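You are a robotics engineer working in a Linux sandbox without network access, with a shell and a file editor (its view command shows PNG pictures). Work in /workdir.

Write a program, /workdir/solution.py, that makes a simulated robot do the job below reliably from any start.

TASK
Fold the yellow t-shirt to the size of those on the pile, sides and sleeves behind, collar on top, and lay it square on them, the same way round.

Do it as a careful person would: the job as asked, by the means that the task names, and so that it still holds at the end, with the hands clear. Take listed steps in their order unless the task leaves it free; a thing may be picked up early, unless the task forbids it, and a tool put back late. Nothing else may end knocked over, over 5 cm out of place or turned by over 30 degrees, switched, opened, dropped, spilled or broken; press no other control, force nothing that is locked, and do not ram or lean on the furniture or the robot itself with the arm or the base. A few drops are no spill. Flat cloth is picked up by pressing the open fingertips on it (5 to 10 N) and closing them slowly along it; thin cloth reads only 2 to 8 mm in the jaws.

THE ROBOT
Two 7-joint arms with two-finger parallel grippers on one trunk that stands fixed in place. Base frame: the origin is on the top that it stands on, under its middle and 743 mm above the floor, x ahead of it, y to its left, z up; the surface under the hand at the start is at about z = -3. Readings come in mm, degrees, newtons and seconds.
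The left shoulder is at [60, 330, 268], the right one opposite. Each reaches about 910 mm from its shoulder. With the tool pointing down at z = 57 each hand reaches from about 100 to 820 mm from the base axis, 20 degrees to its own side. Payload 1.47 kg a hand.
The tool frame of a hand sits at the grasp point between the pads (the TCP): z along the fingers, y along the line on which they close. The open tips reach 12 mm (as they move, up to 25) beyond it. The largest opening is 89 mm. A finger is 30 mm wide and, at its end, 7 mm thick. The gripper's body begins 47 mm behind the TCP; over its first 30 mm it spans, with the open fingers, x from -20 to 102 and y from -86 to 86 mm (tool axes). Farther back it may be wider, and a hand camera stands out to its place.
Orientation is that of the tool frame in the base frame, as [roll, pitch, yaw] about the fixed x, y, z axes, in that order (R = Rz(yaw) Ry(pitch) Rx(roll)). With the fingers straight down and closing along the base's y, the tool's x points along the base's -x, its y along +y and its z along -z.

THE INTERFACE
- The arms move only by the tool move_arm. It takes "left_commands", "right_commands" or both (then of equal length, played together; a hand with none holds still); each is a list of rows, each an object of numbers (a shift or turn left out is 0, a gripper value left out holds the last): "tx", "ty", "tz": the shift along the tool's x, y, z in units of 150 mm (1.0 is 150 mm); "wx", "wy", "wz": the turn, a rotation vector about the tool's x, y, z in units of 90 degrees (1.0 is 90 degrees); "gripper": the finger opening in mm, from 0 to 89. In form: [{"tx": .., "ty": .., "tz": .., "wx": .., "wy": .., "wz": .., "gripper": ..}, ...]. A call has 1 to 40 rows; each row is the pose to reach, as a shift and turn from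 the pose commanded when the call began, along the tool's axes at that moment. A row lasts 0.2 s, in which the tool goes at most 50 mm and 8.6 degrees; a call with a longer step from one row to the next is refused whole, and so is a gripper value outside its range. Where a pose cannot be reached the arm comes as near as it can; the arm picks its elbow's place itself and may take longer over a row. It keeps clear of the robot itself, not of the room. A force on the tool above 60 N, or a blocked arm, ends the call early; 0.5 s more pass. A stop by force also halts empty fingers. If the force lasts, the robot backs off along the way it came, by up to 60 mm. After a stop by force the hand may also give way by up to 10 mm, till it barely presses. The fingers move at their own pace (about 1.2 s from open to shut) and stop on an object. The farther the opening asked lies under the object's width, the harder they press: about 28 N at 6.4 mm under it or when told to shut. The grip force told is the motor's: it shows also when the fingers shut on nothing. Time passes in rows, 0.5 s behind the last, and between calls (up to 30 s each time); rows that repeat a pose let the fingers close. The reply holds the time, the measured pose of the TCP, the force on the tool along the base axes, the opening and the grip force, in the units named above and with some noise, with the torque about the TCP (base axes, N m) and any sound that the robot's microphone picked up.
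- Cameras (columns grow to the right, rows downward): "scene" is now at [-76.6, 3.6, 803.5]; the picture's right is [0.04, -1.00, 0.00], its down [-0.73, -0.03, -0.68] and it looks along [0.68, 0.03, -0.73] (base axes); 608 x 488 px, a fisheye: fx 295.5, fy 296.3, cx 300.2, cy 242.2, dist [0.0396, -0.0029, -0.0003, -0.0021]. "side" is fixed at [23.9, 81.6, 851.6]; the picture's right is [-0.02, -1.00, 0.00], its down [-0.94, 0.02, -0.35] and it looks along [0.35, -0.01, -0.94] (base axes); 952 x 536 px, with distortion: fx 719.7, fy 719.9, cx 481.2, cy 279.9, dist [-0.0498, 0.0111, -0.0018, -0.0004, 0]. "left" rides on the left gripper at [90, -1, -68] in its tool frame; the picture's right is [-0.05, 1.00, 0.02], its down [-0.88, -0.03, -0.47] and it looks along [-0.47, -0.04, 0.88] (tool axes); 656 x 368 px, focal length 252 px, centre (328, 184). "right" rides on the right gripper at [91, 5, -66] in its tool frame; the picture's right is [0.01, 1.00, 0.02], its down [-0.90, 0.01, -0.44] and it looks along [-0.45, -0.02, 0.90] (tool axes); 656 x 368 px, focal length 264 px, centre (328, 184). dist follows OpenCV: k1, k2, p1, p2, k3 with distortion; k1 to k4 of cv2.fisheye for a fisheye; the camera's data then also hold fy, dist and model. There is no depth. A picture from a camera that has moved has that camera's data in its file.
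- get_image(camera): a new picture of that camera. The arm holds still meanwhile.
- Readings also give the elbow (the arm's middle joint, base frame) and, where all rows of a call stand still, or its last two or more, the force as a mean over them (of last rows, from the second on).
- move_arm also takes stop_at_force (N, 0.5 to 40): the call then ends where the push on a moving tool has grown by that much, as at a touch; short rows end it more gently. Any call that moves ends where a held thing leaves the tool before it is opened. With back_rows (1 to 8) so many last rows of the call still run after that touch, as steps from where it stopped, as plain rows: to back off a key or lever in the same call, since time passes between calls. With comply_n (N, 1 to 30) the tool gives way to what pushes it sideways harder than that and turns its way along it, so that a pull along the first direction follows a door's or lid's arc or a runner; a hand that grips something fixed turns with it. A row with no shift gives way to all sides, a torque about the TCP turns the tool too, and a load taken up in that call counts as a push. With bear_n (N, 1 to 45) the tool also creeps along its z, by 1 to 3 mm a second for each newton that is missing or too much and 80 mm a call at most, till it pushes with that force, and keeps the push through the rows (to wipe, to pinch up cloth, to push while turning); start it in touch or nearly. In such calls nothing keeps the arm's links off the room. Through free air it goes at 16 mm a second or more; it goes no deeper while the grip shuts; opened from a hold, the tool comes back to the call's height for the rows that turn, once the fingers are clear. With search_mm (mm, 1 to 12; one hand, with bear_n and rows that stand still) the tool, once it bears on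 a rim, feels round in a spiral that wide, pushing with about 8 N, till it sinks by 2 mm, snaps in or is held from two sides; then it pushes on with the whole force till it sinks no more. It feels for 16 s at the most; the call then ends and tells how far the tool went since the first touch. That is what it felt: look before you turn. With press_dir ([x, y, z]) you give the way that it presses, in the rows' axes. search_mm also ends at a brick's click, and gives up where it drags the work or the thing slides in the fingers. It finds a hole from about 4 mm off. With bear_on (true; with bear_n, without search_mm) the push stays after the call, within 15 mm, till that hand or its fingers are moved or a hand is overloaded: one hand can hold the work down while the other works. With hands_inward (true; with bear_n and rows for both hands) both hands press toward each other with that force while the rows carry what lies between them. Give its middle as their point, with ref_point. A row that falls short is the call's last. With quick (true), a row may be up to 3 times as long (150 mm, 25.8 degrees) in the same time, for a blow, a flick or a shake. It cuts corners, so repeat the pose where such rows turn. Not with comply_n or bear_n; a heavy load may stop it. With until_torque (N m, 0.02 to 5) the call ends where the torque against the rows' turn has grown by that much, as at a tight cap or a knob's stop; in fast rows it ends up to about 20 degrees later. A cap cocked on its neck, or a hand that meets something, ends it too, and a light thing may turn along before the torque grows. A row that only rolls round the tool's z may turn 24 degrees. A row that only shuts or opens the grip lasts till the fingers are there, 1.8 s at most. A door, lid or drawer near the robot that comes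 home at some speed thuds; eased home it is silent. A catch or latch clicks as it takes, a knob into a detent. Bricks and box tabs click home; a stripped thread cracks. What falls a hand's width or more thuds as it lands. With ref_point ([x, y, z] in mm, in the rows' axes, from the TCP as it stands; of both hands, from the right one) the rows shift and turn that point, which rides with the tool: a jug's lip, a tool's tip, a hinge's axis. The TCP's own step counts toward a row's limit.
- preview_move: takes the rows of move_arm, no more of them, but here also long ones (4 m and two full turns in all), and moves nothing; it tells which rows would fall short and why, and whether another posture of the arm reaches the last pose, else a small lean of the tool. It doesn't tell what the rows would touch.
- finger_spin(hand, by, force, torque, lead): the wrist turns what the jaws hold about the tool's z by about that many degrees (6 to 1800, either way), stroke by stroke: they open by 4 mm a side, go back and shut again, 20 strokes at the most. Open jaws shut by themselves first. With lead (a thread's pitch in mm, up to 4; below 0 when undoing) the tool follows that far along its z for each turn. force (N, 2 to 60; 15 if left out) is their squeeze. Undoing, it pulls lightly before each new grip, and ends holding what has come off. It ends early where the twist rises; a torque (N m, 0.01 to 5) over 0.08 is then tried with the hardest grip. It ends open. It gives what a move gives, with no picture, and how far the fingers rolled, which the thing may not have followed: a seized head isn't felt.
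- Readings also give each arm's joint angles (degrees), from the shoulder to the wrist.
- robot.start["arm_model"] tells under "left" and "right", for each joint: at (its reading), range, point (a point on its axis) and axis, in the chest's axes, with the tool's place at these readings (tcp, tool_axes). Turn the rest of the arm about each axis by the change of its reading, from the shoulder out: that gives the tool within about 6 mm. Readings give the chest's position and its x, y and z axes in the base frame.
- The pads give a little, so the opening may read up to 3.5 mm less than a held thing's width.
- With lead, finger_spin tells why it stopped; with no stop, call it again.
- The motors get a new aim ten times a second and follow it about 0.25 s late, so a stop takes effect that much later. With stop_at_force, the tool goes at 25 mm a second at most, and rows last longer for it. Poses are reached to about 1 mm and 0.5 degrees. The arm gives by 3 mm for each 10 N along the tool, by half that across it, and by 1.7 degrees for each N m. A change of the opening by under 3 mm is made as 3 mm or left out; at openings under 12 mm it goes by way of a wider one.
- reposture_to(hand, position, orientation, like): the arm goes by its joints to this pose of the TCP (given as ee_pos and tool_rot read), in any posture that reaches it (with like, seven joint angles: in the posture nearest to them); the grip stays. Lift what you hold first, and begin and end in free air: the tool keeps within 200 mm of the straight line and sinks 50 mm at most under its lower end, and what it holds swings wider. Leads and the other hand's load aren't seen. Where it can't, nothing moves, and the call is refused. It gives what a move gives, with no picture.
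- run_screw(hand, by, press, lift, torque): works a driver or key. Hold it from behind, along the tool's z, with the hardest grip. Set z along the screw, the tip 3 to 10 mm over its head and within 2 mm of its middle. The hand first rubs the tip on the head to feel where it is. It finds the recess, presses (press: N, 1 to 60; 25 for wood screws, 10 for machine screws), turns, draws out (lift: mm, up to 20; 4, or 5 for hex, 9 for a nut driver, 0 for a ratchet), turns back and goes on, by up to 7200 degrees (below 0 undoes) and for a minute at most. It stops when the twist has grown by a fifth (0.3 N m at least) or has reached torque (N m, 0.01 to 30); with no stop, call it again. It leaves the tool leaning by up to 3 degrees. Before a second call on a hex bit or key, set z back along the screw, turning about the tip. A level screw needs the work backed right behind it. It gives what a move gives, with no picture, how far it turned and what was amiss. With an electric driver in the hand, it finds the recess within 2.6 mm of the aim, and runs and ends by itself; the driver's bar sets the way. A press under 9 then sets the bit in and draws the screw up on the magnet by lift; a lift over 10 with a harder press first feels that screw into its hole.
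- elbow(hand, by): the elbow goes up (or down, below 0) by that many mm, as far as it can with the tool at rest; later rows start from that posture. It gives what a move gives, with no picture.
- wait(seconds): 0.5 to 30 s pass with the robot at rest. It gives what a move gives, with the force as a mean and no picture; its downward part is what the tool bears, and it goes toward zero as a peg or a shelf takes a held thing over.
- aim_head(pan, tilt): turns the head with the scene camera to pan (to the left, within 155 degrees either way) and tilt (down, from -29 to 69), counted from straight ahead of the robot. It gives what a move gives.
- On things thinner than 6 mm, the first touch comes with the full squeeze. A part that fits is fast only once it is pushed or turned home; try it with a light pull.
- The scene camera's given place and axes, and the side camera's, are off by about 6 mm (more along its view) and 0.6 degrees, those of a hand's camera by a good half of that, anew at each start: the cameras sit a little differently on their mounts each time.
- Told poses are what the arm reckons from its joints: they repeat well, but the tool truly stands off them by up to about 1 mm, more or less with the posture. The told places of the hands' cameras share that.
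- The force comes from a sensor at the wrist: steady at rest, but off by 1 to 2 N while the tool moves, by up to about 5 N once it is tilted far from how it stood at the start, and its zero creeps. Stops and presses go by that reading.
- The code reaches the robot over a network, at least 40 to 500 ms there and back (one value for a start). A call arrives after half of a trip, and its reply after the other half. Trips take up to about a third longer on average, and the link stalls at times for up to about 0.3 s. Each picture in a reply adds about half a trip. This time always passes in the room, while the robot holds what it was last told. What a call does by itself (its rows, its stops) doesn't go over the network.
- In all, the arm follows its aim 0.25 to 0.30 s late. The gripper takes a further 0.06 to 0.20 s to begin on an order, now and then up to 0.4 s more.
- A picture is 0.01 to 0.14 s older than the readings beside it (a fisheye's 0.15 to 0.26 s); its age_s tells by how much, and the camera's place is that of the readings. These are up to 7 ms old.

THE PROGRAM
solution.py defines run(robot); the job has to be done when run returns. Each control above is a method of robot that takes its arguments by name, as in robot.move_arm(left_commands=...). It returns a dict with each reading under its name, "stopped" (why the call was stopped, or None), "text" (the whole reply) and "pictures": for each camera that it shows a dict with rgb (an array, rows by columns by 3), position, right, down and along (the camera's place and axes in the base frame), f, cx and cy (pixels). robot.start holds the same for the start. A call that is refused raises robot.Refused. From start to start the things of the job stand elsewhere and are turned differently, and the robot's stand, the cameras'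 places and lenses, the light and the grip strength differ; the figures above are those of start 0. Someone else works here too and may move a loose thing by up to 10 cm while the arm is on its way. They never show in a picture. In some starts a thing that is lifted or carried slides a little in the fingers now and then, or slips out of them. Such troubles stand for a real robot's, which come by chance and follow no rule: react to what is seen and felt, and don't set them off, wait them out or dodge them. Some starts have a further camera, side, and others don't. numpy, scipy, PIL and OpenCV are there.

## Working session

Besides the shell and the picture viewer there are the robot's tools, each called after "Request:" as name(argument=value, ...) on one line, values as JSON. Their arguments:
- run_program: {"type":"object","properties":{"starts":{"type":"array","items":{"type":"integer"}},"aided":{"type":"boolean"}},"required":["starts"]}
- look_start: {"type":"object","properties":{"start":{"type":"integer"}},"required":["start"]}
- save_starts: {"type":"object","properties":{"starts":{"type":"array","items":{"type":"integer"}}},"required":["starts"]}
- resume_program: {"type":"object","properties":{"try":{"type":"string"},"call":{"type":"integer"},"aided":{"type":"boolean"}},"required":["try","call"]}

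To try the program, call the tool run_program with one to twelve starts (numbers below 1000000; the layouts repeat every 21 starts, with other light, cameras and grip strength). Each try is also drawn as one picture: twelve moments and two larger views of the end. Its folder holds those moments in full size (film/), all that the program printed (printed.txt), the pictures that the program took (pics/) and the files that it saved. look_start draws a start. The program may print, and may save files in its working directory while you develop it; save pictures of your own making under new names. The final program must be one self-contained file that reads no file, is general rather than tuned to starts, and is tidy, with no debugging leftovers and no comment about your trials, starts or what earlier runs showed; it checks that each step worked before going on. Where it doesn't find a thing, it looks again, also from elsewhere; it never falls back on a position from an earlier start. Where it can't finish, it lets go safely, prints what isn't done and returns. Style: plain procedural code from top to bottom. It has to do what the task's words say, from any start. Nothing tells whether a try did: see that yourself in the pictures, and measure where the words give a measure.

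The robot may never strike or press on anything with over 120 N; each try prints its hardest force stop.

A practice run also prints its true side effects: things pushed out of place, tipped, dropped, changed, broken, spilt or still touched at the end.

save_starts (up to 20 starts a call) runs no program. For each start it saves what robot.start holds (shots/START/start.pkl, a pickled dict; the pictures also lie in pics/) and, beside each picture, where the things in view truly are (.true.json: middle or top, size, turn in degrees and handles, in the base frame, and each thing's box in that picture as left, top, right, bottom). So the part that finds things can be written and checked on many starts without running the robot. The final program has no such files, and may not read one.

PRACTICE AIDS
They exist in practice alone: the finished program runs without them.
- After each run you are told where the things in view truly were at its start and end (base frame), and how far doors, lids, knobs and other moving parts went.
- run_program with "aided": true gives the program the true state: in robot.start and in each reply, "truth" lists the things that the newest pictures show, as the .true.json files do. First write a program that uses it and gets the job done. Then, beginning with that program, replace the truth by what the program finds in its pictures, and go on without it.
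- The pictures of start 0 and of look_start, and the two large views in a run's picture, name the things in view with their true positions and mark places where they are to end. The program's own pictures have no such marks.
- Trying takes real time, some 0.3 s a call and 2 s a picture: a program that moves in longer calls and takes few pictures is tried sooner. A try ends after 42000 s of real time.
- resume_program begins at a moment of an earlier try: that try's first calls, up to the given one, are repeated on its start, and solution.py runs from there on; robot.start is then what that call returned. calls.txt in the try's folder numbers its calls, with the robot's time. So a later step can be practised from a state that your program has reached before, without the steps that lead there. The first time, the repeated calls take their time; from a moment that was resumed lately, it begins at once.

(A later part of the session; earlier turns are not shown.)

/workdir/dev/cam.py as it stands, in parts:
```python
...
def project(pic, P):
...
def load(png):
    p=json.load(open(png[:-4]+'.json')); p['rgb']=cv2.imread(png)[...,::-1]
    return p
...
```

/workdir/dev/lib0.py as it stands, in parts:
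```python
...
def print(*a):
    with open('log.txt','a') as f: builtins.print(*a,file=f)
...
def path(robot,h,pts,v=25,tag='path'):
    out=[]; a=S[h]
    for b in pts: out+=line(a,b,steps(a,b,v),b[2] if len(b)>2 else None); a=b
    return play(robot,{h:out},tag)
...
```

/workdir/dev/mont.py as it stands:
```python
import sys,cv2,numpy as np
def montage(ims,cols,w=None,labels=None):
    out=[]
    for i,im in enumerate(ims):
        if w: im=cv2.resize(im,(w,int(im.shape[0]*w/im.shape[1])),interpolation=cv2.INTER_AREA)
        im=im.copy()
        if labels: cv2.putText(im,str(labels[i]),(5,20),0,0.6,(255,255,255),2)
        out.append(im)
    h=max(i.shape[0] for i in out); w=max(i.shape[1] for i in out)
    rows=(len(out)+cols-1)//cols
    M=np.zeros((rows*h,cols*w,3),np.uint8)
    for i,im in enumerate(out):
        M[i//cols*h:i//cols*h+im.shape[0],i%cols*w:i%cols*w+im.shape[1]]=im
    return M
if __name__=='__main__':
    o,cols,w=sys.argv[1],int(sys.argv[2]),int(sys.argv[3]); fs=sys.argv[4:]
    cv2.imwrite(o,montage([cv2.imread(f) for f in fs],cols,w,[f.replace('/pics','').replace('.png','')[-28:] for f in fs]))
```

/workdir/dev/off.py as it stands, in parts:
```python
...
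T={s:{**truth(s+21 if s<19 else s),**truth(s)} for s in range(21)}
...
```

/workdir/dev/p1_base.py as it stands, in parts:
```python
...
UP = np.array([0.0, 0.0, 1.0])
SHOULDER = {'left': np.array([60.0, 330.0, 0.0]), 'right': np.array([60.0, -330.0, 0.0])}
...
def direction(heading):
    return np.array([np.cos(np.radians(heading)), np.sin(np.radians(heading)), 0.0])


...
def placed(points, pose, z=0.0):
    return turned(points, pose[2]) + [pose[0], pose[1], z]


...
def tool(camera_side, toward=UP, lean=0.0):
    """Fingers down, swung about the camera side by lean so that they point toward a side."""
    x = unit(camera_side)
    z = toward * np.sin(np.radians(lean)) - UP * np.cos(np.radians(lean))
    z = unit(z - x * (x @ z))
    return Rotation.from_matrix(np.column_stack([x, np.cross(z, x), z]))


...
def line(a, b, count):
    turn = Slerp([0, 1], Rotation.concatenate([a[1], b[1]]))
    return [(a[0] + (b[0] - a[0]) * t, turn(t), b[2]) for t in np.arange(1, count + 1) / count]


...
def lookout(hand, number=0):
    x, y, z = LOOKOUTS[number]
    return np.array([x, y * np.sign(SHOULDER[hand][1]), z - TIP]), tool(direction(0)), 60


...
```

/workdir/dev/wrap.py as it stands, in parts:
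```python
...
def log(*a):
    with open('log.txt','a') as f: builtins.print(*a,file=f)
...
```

```bash
cd /workdir/dev; cat > show.py <<'EOF'
"""show.py run-prefix : per start, strip / packet / end seen from above"""
from off import *; import sys,json
def pics(d):
    P=pickle.load(open(d+'/pics.pkl','rb')); out=[]
    fs=[f for f in sorted(glob.glob(d+'/pics/*.png')) if not os.path.basename(f).startswith('000')]
    i=len(fs)-1
    for q in P[::-1]:
        j=i
        while j>=0 and not(fs[j].endswith(q['camera']+'.png') and np.linalg.norm(json.load(open(fs[j][:-4]+'.json'))['position']-q['position'])<1): j-=1
        if j>=0: out.append(dict(q,file=fs[j])); i=j-1
    return out[::-1]
def rect(f,pose,z,hu,hv,k=1.):
    p=load(f); I,J=np.meshgrid(np.arange(-hu,hu,1/k),np.arange(hv,-hv,-1/k))
    u,v=project(p,placed(np.dstack([I,J]),pose,z)); return cv2.remap(np.ascontiguousarray(p['rgb'][...,::-1]),u.astype('f4'),v.astype('f4'),cv2.INTER_CUBIC)
def lvl(im): return np.clip(im*(225/max(60,np.percentile(im.max(2),93))),0,255).astype('u1')
def pile_pose(s):
    t=T[s%21]['folded red t-shirt']; return [*t['centre'][:2],t['yaw']+90],t['foot_top_z'][1]
if __name__=='__main__':
    ims=[];lab=[]
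    for d in sorted(sum([glob.glob(f'/workdir/runs/{a}*') for a in sys.argv[1:]],[])):
        s=int(d.split('start')[1]); P=pics(d); L=open(d+'/log.txt').read(); row_=[]
        m=list(re.finditer(r"find_shirt in \w+ \{'stage': 2, 'pose': (\[.*?\])",L))
        if m:
            n=int(re.findall(r'\n(\d+) ',L[m[-1].end():])[0]); q=[q for q in P if q['n']<n and q['camera']=='right'][-1]
            row_.append(rect(q['file'],eval(m[-1].group(1)),5,240,135))
        m=re.findall(r"find_shirt in \w+ \{'stage': 3, 'pose': (\[.*?\])",L); D=[q for q in P if q['by']=='look_down']
        if m:
            p=eval(m[0]); q=min(D,key=lambda q:np.linalg.norm(q['position'][:2]-p[:2])); row_.append(rect(q['file'],p,10,135,135))
        p,z=pile_pose(s); im=rect(D[-1]['file'],p,z+12,155,135); row_.append(im)
        row_=[lvl(i) for i in row_]; cv2.rectangle(row_[-1],(155-114,135-94),(155+114,135+94),(255,255,255),1)
        ims.append(np.hstack(row_)); lab.append('%d(%d)'%(s,s%21))
    cv2.imwrite('m1.png',montage(ims,2 if max(i.shape[1] for i in ims)>700 else 3 if ims[0].shape[1]>400 else 6,None,lab))
EOF
python3 show.py 011; grep -v "^    shirt" ../runs/011_start63/log.txt | cut -c1-170
```

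```text
1 run t=1(0)  
2 set_posture t=5(3) l 500 230 289.7 F-0 0 -0.1 w88.8 e83 
3 set_posture t=10(5) r 500 -230 289.6 F-0 0 -0.3 w88.8 e84 
4 stand_back t=11(6) l 499 229 289.8 F0 0 0.0 w60.1 e84 | r 500 -230 290.6 F-0 -0 -0.2 w60.1 e84 
9 look_down t=17(11) l 435 351 274.1 F0 -0 0.5 w88.8 e42 
  > fit in fit_packet [[415.9, 399.1, 12.5], [0.987, 1.01], 'n122/122 a0.98 a5=0.61 [-16,9]'] moved [0.894, -0.947, 0.499]
  > fit in fit_packet [[407.0, 396.7, 193.8], [0.996, 1.008], 'n122/122 a0.98 a5=0.94 [-16,2]'] moved [-8.0, -3.3, 1.8]
11 feel_height t=19(13) l 461 407 134.4 F0 0 0.1 w30.0 e91 
12 feel_height t=23(15) l 461 406 62.7 F-0 0 0.1 w30.0 e138 STOP stopped in row 9 (left hand): the force on the tool changed by as much as was asked; the commanded pose n
13 feel_height t=25(17) l 459 407 134.8 F-0 0 -0.4 w30.0 e90 
  > fit in fit_packet [[415.9, 399.0, 12.5], [0.985, 1.009], 'n122/122 a0.98 a5=0.62 [-16,9]'] moved [0.865, -0.978, 0.528]
  > fit in fit_packet [[407.0, 396.7, 193.8], [0.994, 1.006], 'n122/122 a0.98 a5=0.94 [-16,2]'] moved [-8.0, -3.3, 1.8]
  > measure_pile in run {'pose': [407.0, 396.7, 193.8], 'size': [218.6, 176.0], 'top': 38.7}
14 stand_back t=29(19) l 501 229 288.8 F-0 -0 -0.1 w60.1 e86 | r 500 -230 290.5 F-0 -0 -0.4 w60.1 e84 
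  > fit in find_shirt [[277.6, 25.7, 277.0], [1.002, 0.991], 'n237/281 a1.00 a5=0.94 [-3,11]'] moved [2.6, 0.7, 2.0]
  > find_shirt in run {'stage': 0, 'pose': [277.6, 25.7, 277.0], 'stretch': [1.002, 0.991], 'offsets': 'n237/281 a1.00 a5=0.94 [-3,11]'}
  > choose_place in run [450.0, 20.0, 271.0]
15 pinch t=35(23) l 406 248 79.0 F0 -0 -0.1 w41.2 e81 | r 521 -39 78.8 F-0 -0 -0.3 w40.7 e222 
  > fit in pinch [[278.4, 23.2, 277.0], [1.0, 1.0], 'n20/24 a1.00 a5=1.00 [-2,1]'] moved [0.8, -2.5, 0.0]
  > fit in pinch [[273.7, 21.4, 277.0], [1.0, 1.0], 'n20/25 a1.00 a5=1.00 [-2,1]'] moved [-3.9, -4.3, 0.0]
18 pinch t=37(27) l 406 246 32.2 F-0 -0 0.0 w41.2 e126 | r 518 -45 32.6 F-0 -0 0.0 w40.7 e238 
19 pinch t=39(38) l 408 247 22.7 F-2 1 9.6 w42.0 e136 | r 518 -44 22.3 F-1 -1 7.0 w41.6 e245 
20 pinch t=42(77) l 389 244 23.7 F0 1 7.9 w3.2 e121 | r 504 -56 23.7 F0 1 7.5 w4.8 e233 
21 carry t=49(163) l 473 218 30.9 F0 -0 0.3 w3.2 e162 | r 420 -99 31.0 F-1 -0 0.9 w4.1 e157 
22 release t=52(184) l 429 215 104.6 F0 0 -0.3 w36.0 e60 | r 375 -101 105.8 F-0 0 0.0 w36.0 e71 
  > fold_side in run -2.8
23 stand_back t=55(186) l 500 230 290.4 F-0 0 0.1 w60.1 e84 | r 499 -230 289.8 F-0 -0 -0.5 w60.1 e83 
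  > fit in find_shirt [[443.0, 20.3, 270.6], [0.997, 0.966], 'n219/241 a0.99 a5=0.91 [-15,16]'] moved [-2.0, 0.3, -1.4]
  > find_shirt in run {'stage': 1, 'pose': [443.0, 20.3, 270.6], 'stretch': [0.997, 0.966], 'offsets': 'n219/241 a0.99 a5=0.91 [-15,16]'}
27 pinch t=60(191) l 289 223 79.8 F-0 -0 0.1 w41.2 e-20 | r 216 -76 78.0 F-0 -0 -0.1 w40.7 e22 
  > fit in pinch [[439.0, 16.3, 270.6], [1.0, 1.0], 'n20/24 a1.00 a5=1.00 [-2,1]'] moved [-4.0, -4.1, 0.0]
  > fit in pinch [[432.3, 16.3, 270.6], [1.0, 1.0], 'n20/25 a1.00 a5=1.00 [-3,1]'] moved [-10.7, -4.0, 0.0]
30 pinch t=63(194) l 286 219 32.9 F-0 0 0.0 w41.2 e36 | r 205 -81 33.6 F-0 -0 0.0 w40.7 e50 
31 pinch t=65(204) l 288 219 22.1 F0 1 6.6 w41.6 e52 | r 205 -80 22.0 F-1 -2 6.7 w41.6 e62 
32 pinch t=68(234) l 307 219 23.8 F-1 -1 5.2 w3.6 e65 | r 223 -89 23.4 F-2 1 7.3 w2.8 e64 
33 carry t=72(277) l 414 216 32.3 F0 -0 0.8 w3.6 e167 | r 467 -98 33.0 F0 -1 1.1 w2.8 e210 
34 release t=75(298) l 459 215 106.6 F0 -0 0.8 w35.6 e158 | r 511 -100 106.0 F0 -0 -0.3 w36.0 e208 
  > fold_side in run -2.9
35 stand_back t=79(301) l 500 229 289.0 F-0 0 0.1 w59.6 e88 | r 500 -230 290.3 F0 -0 0.0 w60.1 e87 
36 set_posture t=81(302) l 500 229 290.1 F-0 -0 0.0 w59.6 e85 
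37 set_posture t=83(303) r 500 -229 289.9 F-0 -0 0.1 w60.1 e84 
  > fit in find_shirt [[446.9, 20.7, 271.8], [0.988, 0.98], 'n200/200 a0.99 a5=0.97 [-13,4]'] moved [-3.1, 0.7, 1.1]
  > find_shirt in run {'stage': 2, 'pose': [446.9, 20.7, 271.8], 'stretch': [0.988, 0.98], 'offsets': 'n200/200 a0.99 a5=0.97 [-13,4]'}
41 make_room t=86(307) l 449 429 293.4 F0 -0 0.0 w59.6 e33 
42 pinch t=90(309) r 441 226 84.8 F-0 -0 0.0 w56.0 e236 
  > fit in pinch [[447.0, 18.7, 271.8], [1.0, 1.0], 'n22/22 a1.00 a5=1.00 [0,0]'] moved [0.1, -2.0, 0.0]
44 pinch t=92(314) r 440 225 35.3 F0 0 -0.1 w56.0 e241 
45 pinch t=94(328) r 441 225 20.9 F0 0 0.9 w56.0 e244 
46 pinch t=96(345) r 441 226 20.0 F-2 -1 7.0 w56.8 e244 
47 pinch t=100(391) r 441 199 24.3 F0 2 6.8 w5.2 e246 
48 carry t=106(447) r 453 -145 47.4 F0 0 0.6 w4.8 e166 
49 release t=109(465) r 453 -188 122.0 F0 0 0.2 w50.0 e102 
50 stand_back t=112(466) l 501 229 290.0 F0 -0 -0.1 w59.6 e84 | r 500 -230 289.5 F0 0 -0.1 w60.1 e84 
51 set_posture t=113(466) r 500 -229 290.3 F-0 -0 -0.5 w60.1 e84 
  > fit in find_shirt [[452.1, -87.5, 272.7], [1.036, 0.97], 'n125/125 a1.00 a5=0.93 [-9,3]'] moved [2.1, 2.5, 1.0]
  > find_shirt in run {'stage': 3, 'pose': [452.1, -87.5, 272.7], 'stretch': [1.036, 0.97], 'offsets': 'n125/125 a1.00 a5=0.93 [-9,3]'}
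56 look_down t=119(472) l 434 351 274.0 F1 -0 0.5 w88.8 e39 
  > fit in fit_packet [[415.9, 398.9, 12.5], [0.987, 1.01], 'n122/122 a0.98 a5=0.63 [-16,9]'] moved [0.887, -1.097, 0.502]
  > fit in fit_packet [[406.9, 396.7, 193.6], [0.993, 1.006], 'n122/122 a0.98 a5=0.94 [-16,2]'] moved [-8.1, -3.3, 1.6]
  > measure_pile in run {'pose': [406.9, 396.7, 193.6], 'size': [218.5, 176.1], 'top': 38.7}
58 make_room t=122(474) r 449 -429 293.8 F-0 -0 -0.1 w60.1 e34 
60 look_down t=126(477) l 402 -96 229.8 F0 0 -0.5 w88.8 e131 
  > fit in lay_on_pile [[451.4, -83.2, 271.8], [1.0, 0.952], 'n123/125 a1.00 a5=0.93 [-11,8]'] moved [-0.7, 4.3, -0.9]
62 pinch t=129(479) l 449 17 90.4 F0 0 -0.2 w49.6 e196 
  > fit in pinch [[451.5, -85.5, 271.8], [1.0, 1.0], 'n15/21 a1.00 a5=1.00 [-2,1]'] moved [0.1, -2.3, 0.0]
64 pinch t=131(488) l 448 14 36.4 F-0 0 0.4 w49.6 e230 
65 pinch t=133(504) l 448 12 24.3 F-1 1 2.8 w50.0 e237 
66 pinch t=135(522) l 449 10 22.8 F-1 1 6.3 w50.4 e239 
67 pinch t=138(560) l 450 -11 27.1 F-0 2 6.3 w6.4 e243 
68 lay_on_pile t=142(613) l 453 -125 283.8 F0 -0 -0.4 w6.0 e219 
69 lay_on_pile t=148(665) l 416 398 311.5 F-0 -0 0.0 w4.3 e84 
70 lay_on_pile t=156(768) l 504 419 75.8 F-1 0 1.3 w4.3 e298 
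71 release t=159(785) l 546 430 158.6 F-0 -0 1.1 w44.4 e318 
73 look_down t=162(787) l 424 348 270.9 F0 -1 0.6 w88.8 e33 
  > fit in check_result [[397.8, 394.7, 193.1], [1.038, 1.006], 'n119/120 a0.97 a5=0.77 [-15,8]'] moved [-9.1, -2.0, -0.5]
  > check_result in run None
75 stand_back t=166(790) l 500 229 290.1 F0 0 0.0 w60.1 e85 | r 499 -229 290.9 F-0 0 -0.3 w60.1 e82 
```

View /workdir/dev/m1.png

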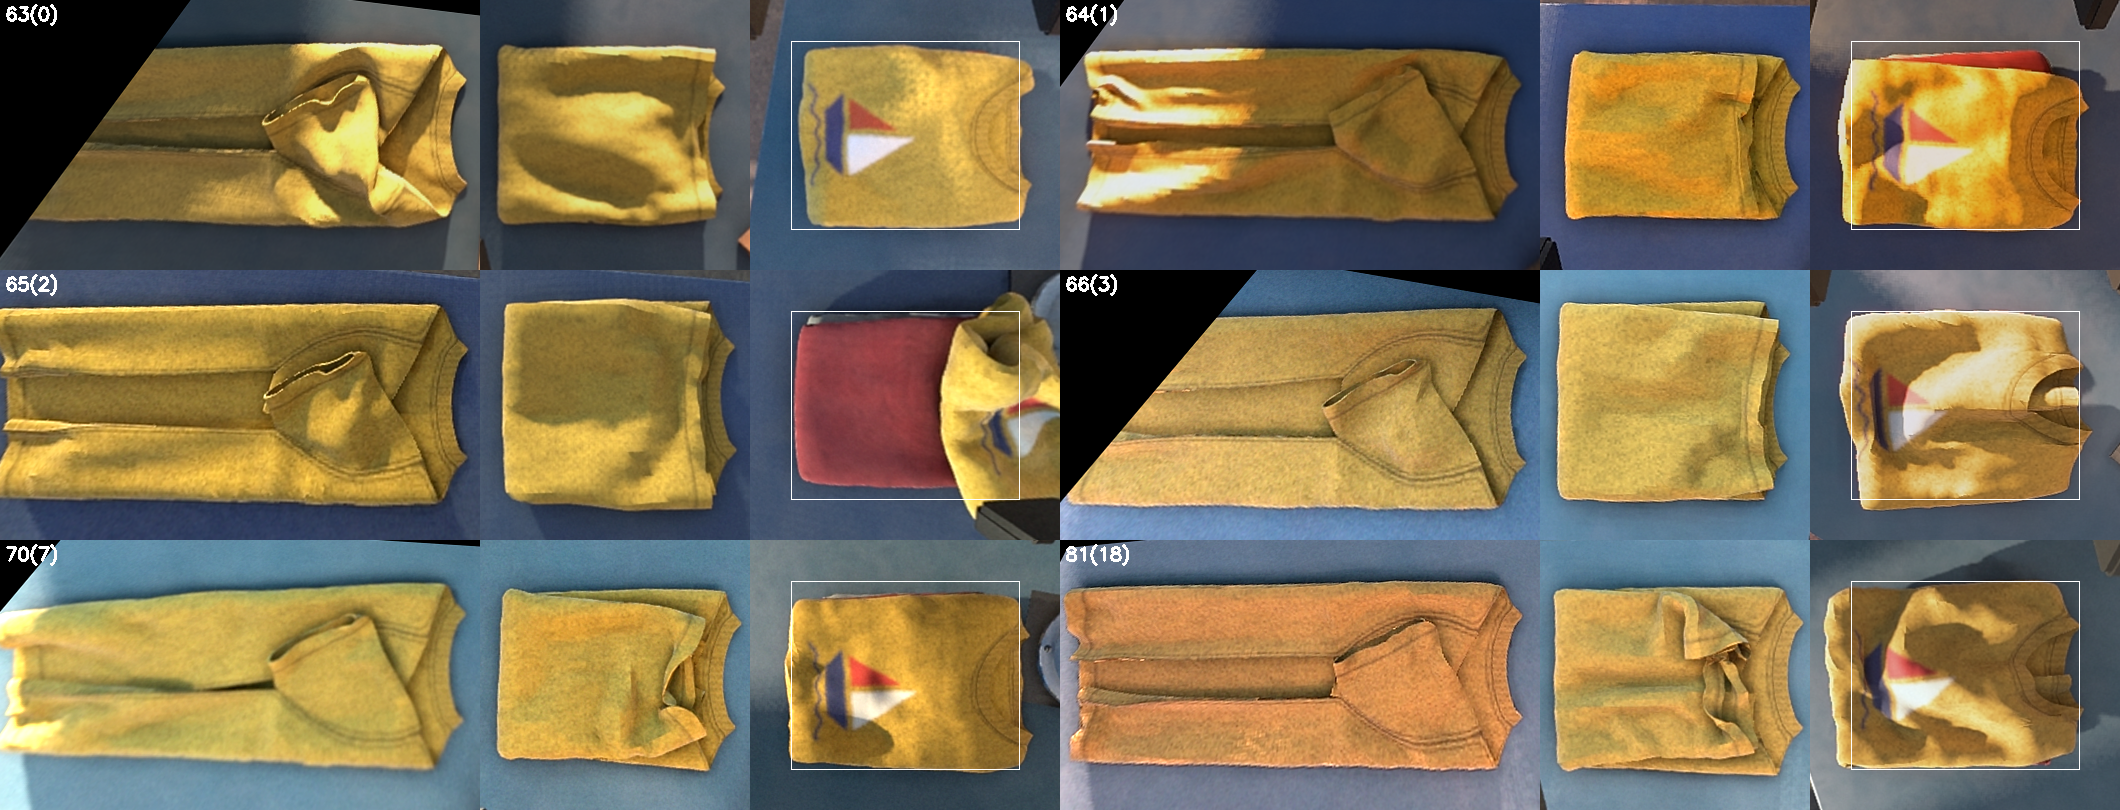

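```bash
cd /workdir/runs; grep -E "lay_on_pile t|let_go|!!|STOP" 011_start65/log.txt | cut -c1-260; grep -E " e-[0-9]{3}" 011_*/log.txt | cut -c1-150; for s in 64 66 70 81; do echo == $s; grep -E "^[0-9]+ (pinch|carry|lay_on|release)" 011_start$s/log.txt | grep -E "w[0-9]\.[0-9]" | cut -c1-120; grep "^    shirt" 011_start$s/log.txt | tail -5; done; grep -B1 -A1 "fit in pinch" 011_start70/log.txt | grep "fit in pinch" | cut -c1-150
```

```text
12 feel_height t=20(13) l 327 433 60.4 F-0 0 0.3 w29.5 e34 STOP stopped in row 9 (left hand): the force on the tool changed by as much as was asked; the commanded pose now lies on the row's line, as far along as th
69 lay_on_pile t=124(550) l 446 -159 280.8 F-0 0 -0.5 w6.5 e254 
70 lay_on_pile t=130(625) l 283 414 307.4 F-0 0 -0.1 w5.2 e-17 
71 lay_on_pile t=133(664) l 173 411 284.4 F0 0 0.4 w5.2 e-61 
   !! ["left hand out of reach, approached as far as the arm can: row 9 (row 9: the arm would meet the robot's body; short by 6.0 mm and 1.0 degrees)"]
72 let_go t=142(808) l 174 411 87.6 F0 0 1.9 w5.2 e29 
73 let_go t=143(826) l 174 411 94.0 F0 0 1.1 w44.8 e22 | r 450 -428 301.1 F-0 0 -0.1 w44.5 e33 
74 let_go t=144(835) l 174 411 107.2 F0 0 0.8 w45.2 e9 | r 450 -428 301.0 F0 -0 -0.1 w44.5 e33 
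80 let_go t=154(914) l 469 379 346.0 F-0 -0 0.3 w45.2 e45 | r 470 -379 345.8 F-0 -0 -0.3 w44.5 e46 
81 let_go t=155(921) l 469 379 346.0 F-0 0 0.2 w45.2 e45 | r 470 -379 345.8 F0 -0 -0.1 w44.5 e46 
88 look_down t=161(976) l 321 338 305.0 F0 0 -0.1 w88.8 e-157 STOP stopped in row 7 (left hand): the arm was blocked (upper arm on something outside); the commanded pose is now the measured one
   !! ['the left upper arm leant on something, up to 135 N', 'hardest press of base, trunk or arm so far: 135 N', 'stops so far: 1']
   !! ['hardest press of base, trunk or arm so far: 135 N', 'stops so far: 1']
92 look_down t=166(1017) l 324 342 299.3 F-0 0 0.0 w88.8 e-157 STOP stopped in row 2 (left hand): the arm was blocked (upper arm on something outside); the commanded pose is now the measured one
   !! ['the left upper arm leant on something, up to 96 N', 'hardest press of base, trunk or arm so far: 135 N', 'stops so far: 2']
94 let_go t=168(1029) l 324 342 305.2 F0 -0 -0.4 w45.2 e-156 | r 449 -429 300.7 F0 0 -0.4 w44.5 e31 
   !! ['hardest press of base, trunk or arm so far: 135 N', 'stops so far: 2']
95 let_go t=169(1037) l 324 342 305.2 F0 0 -0.3 w45.2 e-156 | r 449 -429 300.7 F0 -0 -0.2 w44.5 e31 
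   !! ['hardest press of base, trunk or arm so far: 135 N', 'stops so far: 2']
   !! ['hardest press of base, trunk or arm so far: 135 N', 'stops so far: 2']
011_start65/log.txt:9 look_down t=14(9) l 285 364 272.3 F0 0 0.5 w88.8 e-141 
011_start65/log.txt:57 look_down t=104(414) l 285 363 271.8 F0 0 0.3 w88.8 e-141 
011_start65/log.txt:88 look_down t=161(976) l 321 338 305.0 F0 0 -0.1 w88.8 e-157 STOP stopped in row 7 (left hand): the arm was blocked (upper arm on
011_start65/log.txt:92 look_down t=166(1017) l 324 342 299.3 F-0 0 0.0 w88.8 e-157 STOP stopped in row 2 (left hand): the arm was blocked (upper arm o
011_start65/log.txt:94 let_go t=168(1029) l 324 342 305.2 F0 -0 -0.4 w45.2 e-156 | r 449 -429 300.7 F0 0 -0.4 w44.5 e31 
011_start65/log.txt:95 let_go t=169(1037) l 324 342 305.2 F0 0 -0.3 w45.2 e-156 | r 449 -429 300.7 F0 -0 -0.2 w44.5 e31 
011_start70/log.txt:9 look_down t=15(10) l 297 344 276.4 F0 0 0.1 w88.8 e-110 
011_start70/log.txt:67 look_down t=114(523) l 297 343 277.7 F-0 -0 0.1 w88.8 e-110 
011_start70/log.txt:83 look_down t=151(821) l 283 336 278.8 F-1 0 0.0 w88.8 e-120 
== 64
22 pinch t=40(81) l 434 147 18.9 F1 -1 6.5 w3.9 e178 | r 501 -163 18.0 F2 0 6.1 w3.9 e214 
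23 carry t=46(153) l 469 142 25.8 F-0 -1 0.9 w3.9 e177 | r 400 -163 26.9 F0 0 0.5 w3.9 e137 
34 pinch t=63(220) l 316 162 18.7 F-2 -1 8.4 w2.7 e95 | r 213 -138 18.4 F-0 1 5.0 w3.1 e34 
35 carry t=67(264) l 427 151 27.1 F-0 -0 0.7 w2.7 e192 | r 460 -161 27.0 F0 -0 1.0 w3.1 e201 
48 pinch t=90(359) r 440 129 18.8 F-0 1 7.0 w5.5 e245 
49 carry t=95(417) r 437 -183 41.1 F0 -0 -0.2 w5.1 e150 
69 pinch t=123(540) l 445 -75 23.5 F1 2 7.0 w8.6 e280 
70 lay_on_pile t=128(586) l 440 -188 279.9 F0 0 -0.5 w7.0 e239 
71 lay_on_pile t=133(641) l 409 324 307.5 F-0 0 -0.6 w6.6 e71 
72 lay_on_pile t=140(738) l 507 328 70.9 F-1 0 0.1 w6.6 e304 
    shirt [442,-140,3] [[423,-224,-2],[453,-225,0],[395,-187,0],[507,-171,7]] [436,-258,-7] 29
    shirt [446,-187,177] [[430,-211,99],[458,-212,98],[415,-184,113],[509,-189,139]] [458,-199,47] 285
    shirt [397,333,205] [[411,322,125],[415,346,125],[385,305,140],[392,396,167]] [387,352,78] 311
    shirt [412,333,49] [[341,312,37],[346,347,36],[349,298,56],[376,397,48]] [283,339,33] 86
    shirt [412,333,48] [[341,312,37],[346,347,36],[348,297,56],[375,397,48]] [282,339,33] 70
== 66
20 pinch t=40(71) l 373 248 25.0 F1 1 5.2 w3.3 e107 | r 521 -47 25.4 F0 1 6.8 w4.3 e247 
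21 carry t=46(137) l 440 194 32.4 F0 0 0.5 w2.6 e144 | r 436 -130 33.0 F0 -0 0.9 w4.0 e158 
32 pinch t=62(196) l 273 182 25.0 F-1 -0 5.1 w3.3 e55 | r 227 -137 25.4 F-2 -0 10.3 w4.3 e38 
33 carry t=66(236) l 378 190 34.8 F0 0 0.5 w3.3 e143 | r 468 -116 34.2 F0 -0 1.5 w4.0 e209 
47 pinch t=91(315) r 413 173 25.3 F0 1 5.9 w5.0 e238 
48 carry t=97(372) r 452 -155 50.2 F0 -0 -0.1 w4.3 e163 
67 pinch t=126(486) l 438 -37 27.7 F-1 2 6.7 w7.6 e258 
68 lay_on_pile t=130(542) l 455 -149 284.7 F0 0 -1.0 w6.9 e237 
69 lay_on_pile t=136(610) l 311 462 310.5 F-0 -0 -0.6 w5.9 e22 
70 lay_on_pile t=144(714) l 381 520 76.4 F-0 -0 -0.1 w5.9 e213 
    shirt [445,-103,10] [[426,-204,4],[481,-197,6],[409,-142,5],[497,-125,7]] [454,-211,0] 39
    shirt [452,-152,186] [[415,-183,91],[481,-152,83],[416,-151,141],[501,-151,152]] [442,-99,82] 288
    shirt [305,455,208] [[327,423,105],[291,468,104],[302,413,163],[284,494,172]] [237,408,121] 312
    shirt [311,458,58] [[266,357,60],[219,410,61],[294,403,81],[253,471,61]] [232,398,96] 96
    shirt [311,458,58] [[267,354,56],[215,411,58],[293,399,78],[251,471,60]] [231,391,91] 93
== 70
20 pinch t=37(68) l 449 200 26.4 F1 0 7.1 w4.3 e168 | r 546 -111 26.5 F2 1 6.2 w4.8 e245 
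21 carry t=43(231) l 474 170 34.1 F-0 -0 0.6 w4.0 e166 | r 435 -151 33.5 F0 -0 0.0 w4.3 e153 
43 pinch t=71(317) l 313 168 26.0 F-3 0 7.9 w3.1 e84 | r 237 -140 26.2 F-2 -0 8.3 w4.0 e44 
44 carry t=75(357) l 420 166 34.6 F-0 -0 0.4 w2.9 e176 | r 481 -146 34.9 F1 0 2.2 w3.6 e209 
58 pinch t=99(450) r 440 153 28.8 F0 2 6.4 w6.0 e246 
59 carry t=104(500) r 454 -174 49.7 F-0 0 0.5 w6.0 e159 
77 pinch t=128(598) l 450 -57 31.1 F0 1 6.2 w7.6 e292 
78 lay_on_pile t=133(649) l 456 -171 286.9 F-1 0 -0.4 w7.2 e250 
79 lay_on_pile t=138(709) l 275 395 313.2 F-1 -0 -0.6 w6.8 e-18 
80 lay_on_pile t=146(803) l 368 414 77.9 F-1 -0 -0.3 w6.8 e201 
    shirt [449,-126,11] [[435,-221,4],[426,-202,14],[379,-171,12],[510,-161,9]] [459,-240,1] 47
    shirt [453,-167,178] [[419,-195,88],[433,-211,112],[411,-141,113],[499,-161,126]] [460,-180,51] 288
    shirt [262,393,204] [[286,368,112],[305,382,137],[248,343,137],[246,442,154]] [263,408,78] 313
    shirt [269,394,57] [[194,351,48],[209,366,53],[217,319,61],[211,446,55]] [147,377,36] 92
    shirt [269,395,56] [[193,351,47],[209,366,53],[216,319,61],[210,446,54]] [147,378,35] 77
== 81
22 pinch t=41(90) l 466 123 20.6 F1 0 6.3 w4.4 e201 | r 498 -194 20.1 F0 0 7.5 w4.1 e205 
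23 carry t=47(165) l 504 125 28.1 F-0 -0 0.5 w4.1 e197 | r 417 -182 29.1 F0 -0 0.7 w4.1 e141 
34 pinch t=65(243) l 339 151 20.6 F-2 -0 8.0 w3.7 e112 | r 219 -147 20.7 F-1 1 5.1 w4.1 e29 
35 carry t=69(327) l 438 134 28.8 F-1 -0 0.9 w3.7 e202 | r 454 -186 29.1 F0 -1 1.5 w4.1 e195 
48 pinch t=94(424) r 473 109 20.0 F1 1 6.6 w4.4 e251 
49 carry t=99(477) r 434 -194 44.0 F1 -0 0.5 w4.4 e140 
68 pinch t=127(581) l 449 -84 23.6 F-1 2 6.9 w7.8 e261 
69 lay_on_pile t=131(632) l 433 -196 280.4 F0 -0 -0.3 w6.7 e222 
70 lay_on_pile t=136(687) l 446 325 306.4 F1 0 -0.2 w6.3 e101 
71 lay_on_pile t=144(778) l 540 280 71.8 F-1 1 0.5 w5.9 e322 
    shirt [437,-153,5] [[406,-235,5],[450,-235,11],[370,-184,0],[479,-207,3]] [426,-272,-5] 39
    shirt [425,-197,177] [[395,-225,101],[443,-211,94],[377,-177,129],[460,-191,118]] [422,-212,57] 281
    shirt [438,324,202] [[454,294,125],[451,339,118],[402,293,150],[442,359,143]] [446,323,83] 307
    shirt [452,317,51] [[378,325,41],[397,379,49],[379,286,52],[420,381,58]] [346,371,39] 86
    shirt [453,318,50] [[378,325,40],[396,380,48],[378,286,52],[419,382,57]] [347,372,37] 73
  > fit in pinch [[318.2, -8.0, 272.1], [1.0, 1.0], 'n19/24 a1.00 a5=1.00 [-2,1]'] moved [-6.1, 0.4, 0.0]
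  > fit in pinch [[320.0, -16.0, 272.1], [1.0, 1.0], 'n19/25 a1.00 a5=1.00 [-2,1]'] moved [-4.3, -7.7, 0.0]
  > fit in pinch [[443.3, -26.1, 274.2], [1.0, 1.0], 'n21/24 a1.00 a5=1.00 [-3,1]'] moved [-3.9, -0.9, 0.0]
  > fit in pinch [[421.2, -23.6, 274.2], [1.0, 1.0], 'n21/25 a1.00 a5=1.00 [-4,4]'] moved [-26.0, 1.6, 0.0]
  > fit in pinch [[441.3, -30.4, 271.2], [1.0, 1.0], 'n22/24 a1.00 a5=1.00 [-2,1]'] moved [-8.3, -4.1, 0.0]
  > fit in pinch [[436.4, -33.8, 271.2], [1.0, 1.0], 'n20/25 a1.00 a5=1.00 [-1,1]'] moved [-13.2, -7.5, 0.0]
  > fit in pinch [[447.3, -24.3, 272.5], [1.0, 1.0], 'n17/22 a1.00 a5=1.00 [-2,1]'] moved [-0.075, 1.703, 0.0]
  > fit in pinch [[453.1, -135.9, 272.8], [1.0, 1.0], 'n16/21 a1.00 a5=1.00 [-2,1]'] moved [0.2, -4.9, 0.0]
```

View /workdir/runs/011_start66/film.png

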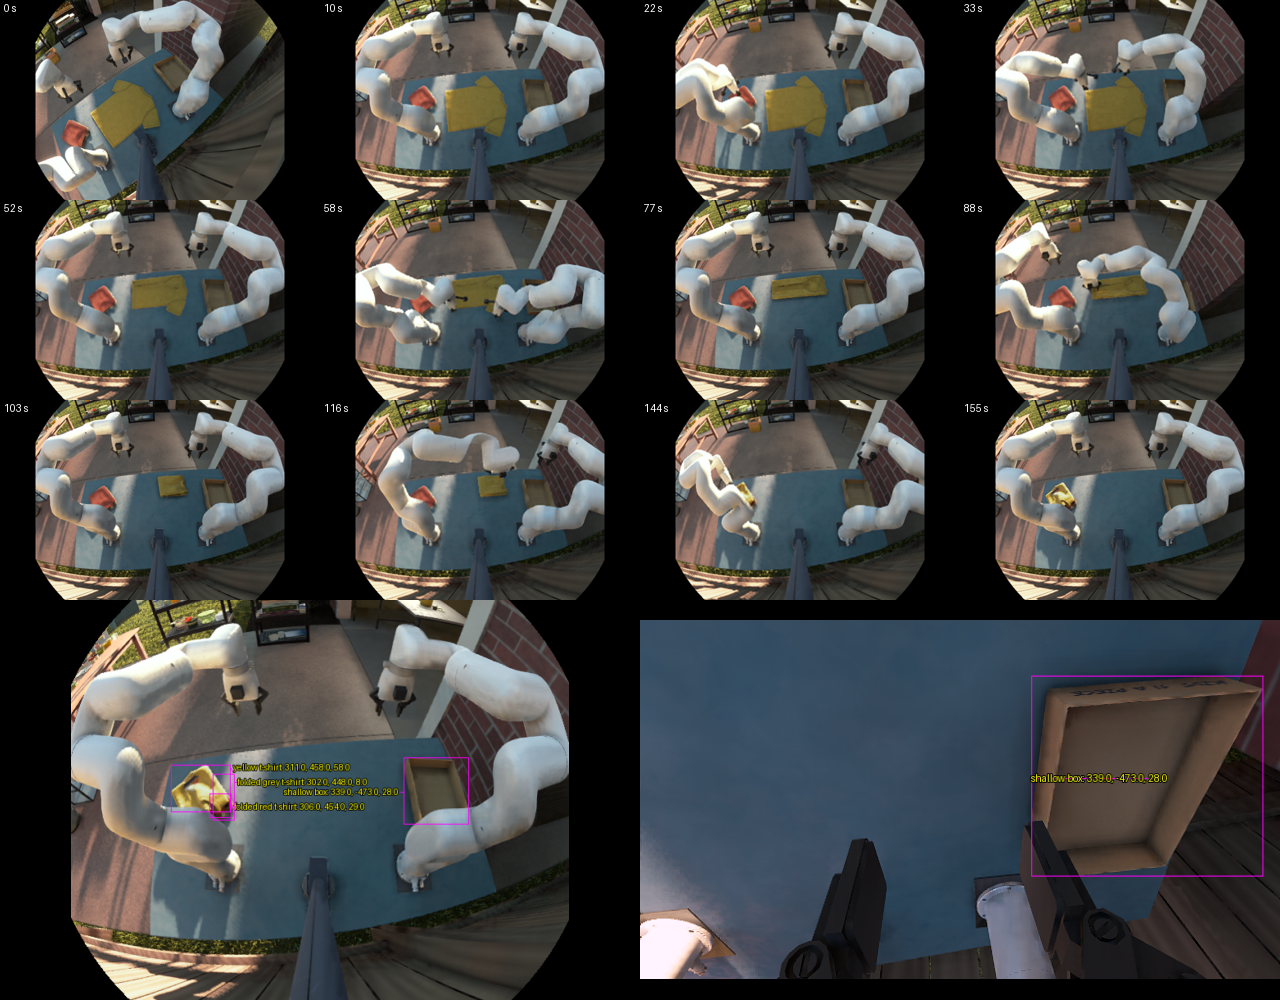

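```bash
cd /workdir/runs; for s in 63 64 65 70; do echo == $s; grep -E "^    shirt|^[0-9]+ (pinch|carry|release)|choose|measure_pile" 011_start$s/log.txt | awk '/shirt/{print p, $3,$4,$5; next} /choose|measure/{print; next} {p=$2" "$5" "$6" "$11" "$15" "$16" "$21}' | grep -v -E "^pinch .* w[45][0-9]" | head -12 | cut -c1-170; done; grep "^    shirt" 011_start63/log.txt | tail -4
```

```text
== 63
 [[81,227,-2],[411,267,-1],[537,-67,-1],[36,-126,0]] [297,-184,-2] 7
  > measure_pile in run {'pose': [407.0, 396.7, 193.8], 'size': [218.6, 176.0], 'top': 38.7}
  > choose_place in run [450.0, 20.0, 271.0]
pinch 389 244 w3.2 504 -56 w4.8 [[84,229,-2],[388,260,-1],[514,-68,-3],[40,-125,0]] [301,-183,-2] 12
carry 473 218 w3.2 420 -99 w4.1 [[271,239,-2],[478,235,7],[419,-118,5],[192,-109,0]] [447,-191,-2] 28
release 429 215 w36.0 375 -101 w36.0 [[271,239,-2],[464,233,15],[406,-114,14],[192,-109,0]] [447,-191,-2] 35
pinch 307 219 w3.6 223 -89 w2.8 [[306,239,-1],[463,233,15],[405,-113,13],[210,-114,12]] [445,-190,-2] 35
carry 414 216 w3.6 467 -98 w2.8 [[408,236,9],[463,233,15],[407,-112,7],[478,-123,21]] [444,-190,-2] 44
release 459 215 w35.6 511 -100 w36.0 [[429,234,12],[460,233,12],[420,-113,6],[504,-110,9]] [451,-189,-2] 42
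pinch 441 199 w5.2    [[435,199,31],[452,201,26],[420,-111,6],[504,-107,9]] [450,-188,-2] 42
carry 453 -145 w4.8    [[446,-148,54],[464,-144,49],[420,-110,4],[505,-108,5]] [450,-188,-2] 59
release 453 -188 w50.0    [[437,-184,1],[475,-183,1],[420,-110,5],[505,-108,6]] [450,-188,-2] 33
== 64
 [[141,185,-7],[473,166,-6],[539,-185,-6],[35,-155,-6]] [282,-258,-7] -1
  > measure_pile in run {'pose': [402.8, 324.0, 182.7], 'size': [219.0, 173.4], 'top': 34.0}
  > choose_place in run [450.0, -50.0, 266.4]
pinch 434 147 w3.9 501 -163 w3.9 [[146,187,-7],[437,167,-7],[525,-186,-5],[39,-154,-6]] [286,-256,-7] 7
carry 469 142 w3.9 400 -163 w3.9 [[287,182,-7],[476,163,2],[396,-196,5],[180,-159,-7]] [428,-260,-7] 18
release 424 143 w35.9 355 -163 w35.9 [[287,182,-7],[454,163,11],[376,-187,8],[180,-159,-7]] [428,-260,-7] 23
pinch 316 162 w2.7 213 -138 w3.1 [[316,178,-6],[454,163,11],[375,-186,8],[196,-161,6]] [426,-260,-7] 23
carry 427 151 w2.7 460 -161 w3.1 [[422,168,4],[453,163,11],[377,-186,3],[471,-190,9]] [425,-258,-7] 26
release 470 147 w35.5 502 -166 w35.9 [[425,164,3],[464,159,8],[395,-188,1],[507,-172,9]] [436,-259,-7] 14
pinch 440 129 w5.5    [[431,129,26],[450,131,20],[395,-188,1],[506,-170,9]] [436,-259,-7] 26
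carry 437 -183 w5.1    [[428,-185,47],[447,-181,42],[395,-188,0],[506,-169,8]] [436,-259,-7] 49
release 436 -226 w50.3    [[423,-226,-2],[453,-225,0],[395,-188,0],[507,-169,6]] [436,-259,-7] 26
== 65
 [[34,122,-3],[350,228,-3],[541,-73,-2],[63,-233,-2]] [330,-237,-3] 4
  > measure_pile in run {'pose': [275.9, 413.5, 180.7], 'size': [221.4, 177.8], 'top': 36.4}
  > choose_place in run [440.0, -20.0, 276.4]
pinch 327 204 w3.2 512 -69 w2.8 [[37,124,-2],[325,216,-1],[523,-78,0],[67,-231,-1]] [334,-234,-3] 23
carry 449 185 w3.2 438 -141 w2.8 [[245,179,-3],[454,198,9],[439,-156,9],[203,-175,-1]] [464,-230,-3] 37
release 404 177 w36.0 393 -148 w36.0 [[245,179,-3],[447,198,11],[414,-148,8],[203,-175,-1]] [464,-230,-3] 16
pinch 278 168 w2.5 231 -159 w3.5 [[277,179,-2],[446,198,11],[413,-147,8],[224,-181,10]] [462,-230,-3] 16
carry 384 176 w2.5 473 -140 w3.2 [[378,187,8],[446,198,11],[412,-148,4],[484,-160,19]] [460,-230,-3] 34
release 428 180 w36.5 517 -137 w36.5 [[392,189,10],[446,198,11],[413,-147,4],[505,-143,11]] [460,-230,-3] 22
pinch 419 158 w4.5    [[398,168,11],[438,195,11],[412,-144,4],[504,-139,11]] [460,-226,-3] 30
carry 456 -177 w4.5    [[398,-213,4],[493,-190,2],[412,-145,2],[503,-141,4]] [461,-226,-3] 42
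release 461 -221 w49.5    [[398,-213,4],[492,-189,2],[412,-145,2],[503,-141,5]] [460,-226,-3] 38
== 70
 [[145,204,1],[478,219,2],[580,-123,2],[76,-146,2]] [332,-223,1] 7
  > measure_pile in run {'pose': [266.3, 394.0, 190.3], 'size': [220.9, 176.3], 'top': 41.2}
  > choose_place in run [460.0, -30.0, 272.1]
pinch 449 200 w4.3 546 -111 w4.8 [[150,204,1],[451,218,1],[564,-131,1],[81,-147,2]] [338,-221,1] 14
carry 474 170 w4.0 435 -151 w4.3 [[283,188,1],[481,188,10],[431,-179,10],[208,-161,1]] [462,-238,1] 24
release 431 165 w36.0 391 -155 w35.5 [[283,188,1],[416,175,14],[404,-187,80],[208,-161,1]] [463,-238,1] 91
release 431 165 w36.0 391 -155 w35.5 [[283,188,1],[411,171,12],[369,-173,13],[208,-161,1]] [463,-238,1] 28
pinch 313 168 w3.1 237 -140 w4.0 [[312,186,1],[410,171,12],[368,-172,14],[224,-166,12]] [462,-239,1] 28
carry 420 166 w2.9 481 -146 w3.6 [[415,184,11],[409,171,4],[374,-170,16],[494,-172,20]] [461,-239,1] 33
release 464 165 w36.0 524 -146 w35.5 [[420,184,14],[409,171,5],[380,-171,15],[511,-158,15]] [461,-239,1] 27
pinch 440 153 w6.0    [[429,152,33],[415,152,14],[380,-169,15],[510,-156,15]] [461,-237,1] 35
carry 454 -174 w6.0    [[442,-177,53],[428,-171,35],[380,-168,13],[511,-157,8]] [461,-237,1] 58
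    shirt [453,-125,177] [[421,-152,71],[477,-139,78],[423,-118,133],[508,-127,138]] [457,-115,57] 282
    shirt [405,397,205] [[426,375,96],[405,416,104],[398,365,161],[390,450,166]] [387,399,87] 309
    shirt [410,396,56] [[320,348,46],[316,384,48],[376,355,72],[359,441,51]] [305,368,40] 93
    shirt [410,396,54] [[320,348,45],[315,384,47],[375,355,72],[359,441,51]] [303,368,39] 82
```

```bash
cd /workdir/dev; python3 -c "
from off import *; from kin import fk,ik,M
m=M['left']; print([round(np.linalg.norm(np.subtract(p,m['tcp']))) for p in m['point']])
def reach(w):
    q=[10,-15,4,118,1,77,13]; a=lookout('left'); q,_,_=ik('left',q,a[0]+UP*24,a[1])
    for p,R,_ in line(a,w,12): q,e,pp=ik('left',q,p-R.apply([0,0,24]),R)
    return int(pp[3][0])
for psi in (-90,0,90,140):
  print('psi',psi)
  for z in (60,150,260,340): print(z,[reach((SHOULDER['left']+[r,0,z],tool(direction(psi)),None)) for r in (220,240,260,280,300,320,340)])
"
```

```text
[403, 403, 534, 498, 258, 258, 150]
psi -90
60 [-87, -56, -28, -2, 20, 42, 62]
150 [-136, -112, -89, -65, -42, -20, 1]
260 [-134, -118, -101, -83, -64, -44, -25]
340 [-117, -104, -89, -73, -56, -39, -20]
psi 0
60 [-87, -56, -28, -2, 20, 42, 62]
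150 [-140, -115, -91, -67, -43, -20, 1]
260 [-143, -125, -106, -86, -66, -46, -26]
340 [-127, -111, -95, -77, -59, -41, -22]
psi 90
60 [-87, -56, -28, -2, 20, 42, 62]
150 [-139, -115, -91, -67, -43, -20, 1]
260 [-142, -124, -105, -86, -66, -46, -26]
340 [-126, -110, -94, -77, -59, -41, -22]
psi 140
60 [-87, -56, -28, -2, 20, 42, 62]
150 [-136, -113, -89, -66, -42, -20, 1]
260 [-137, -120, -102, -84, -65, -45, -25]
340 [-120, -106, -91, -74, -57, -40, -21]
```

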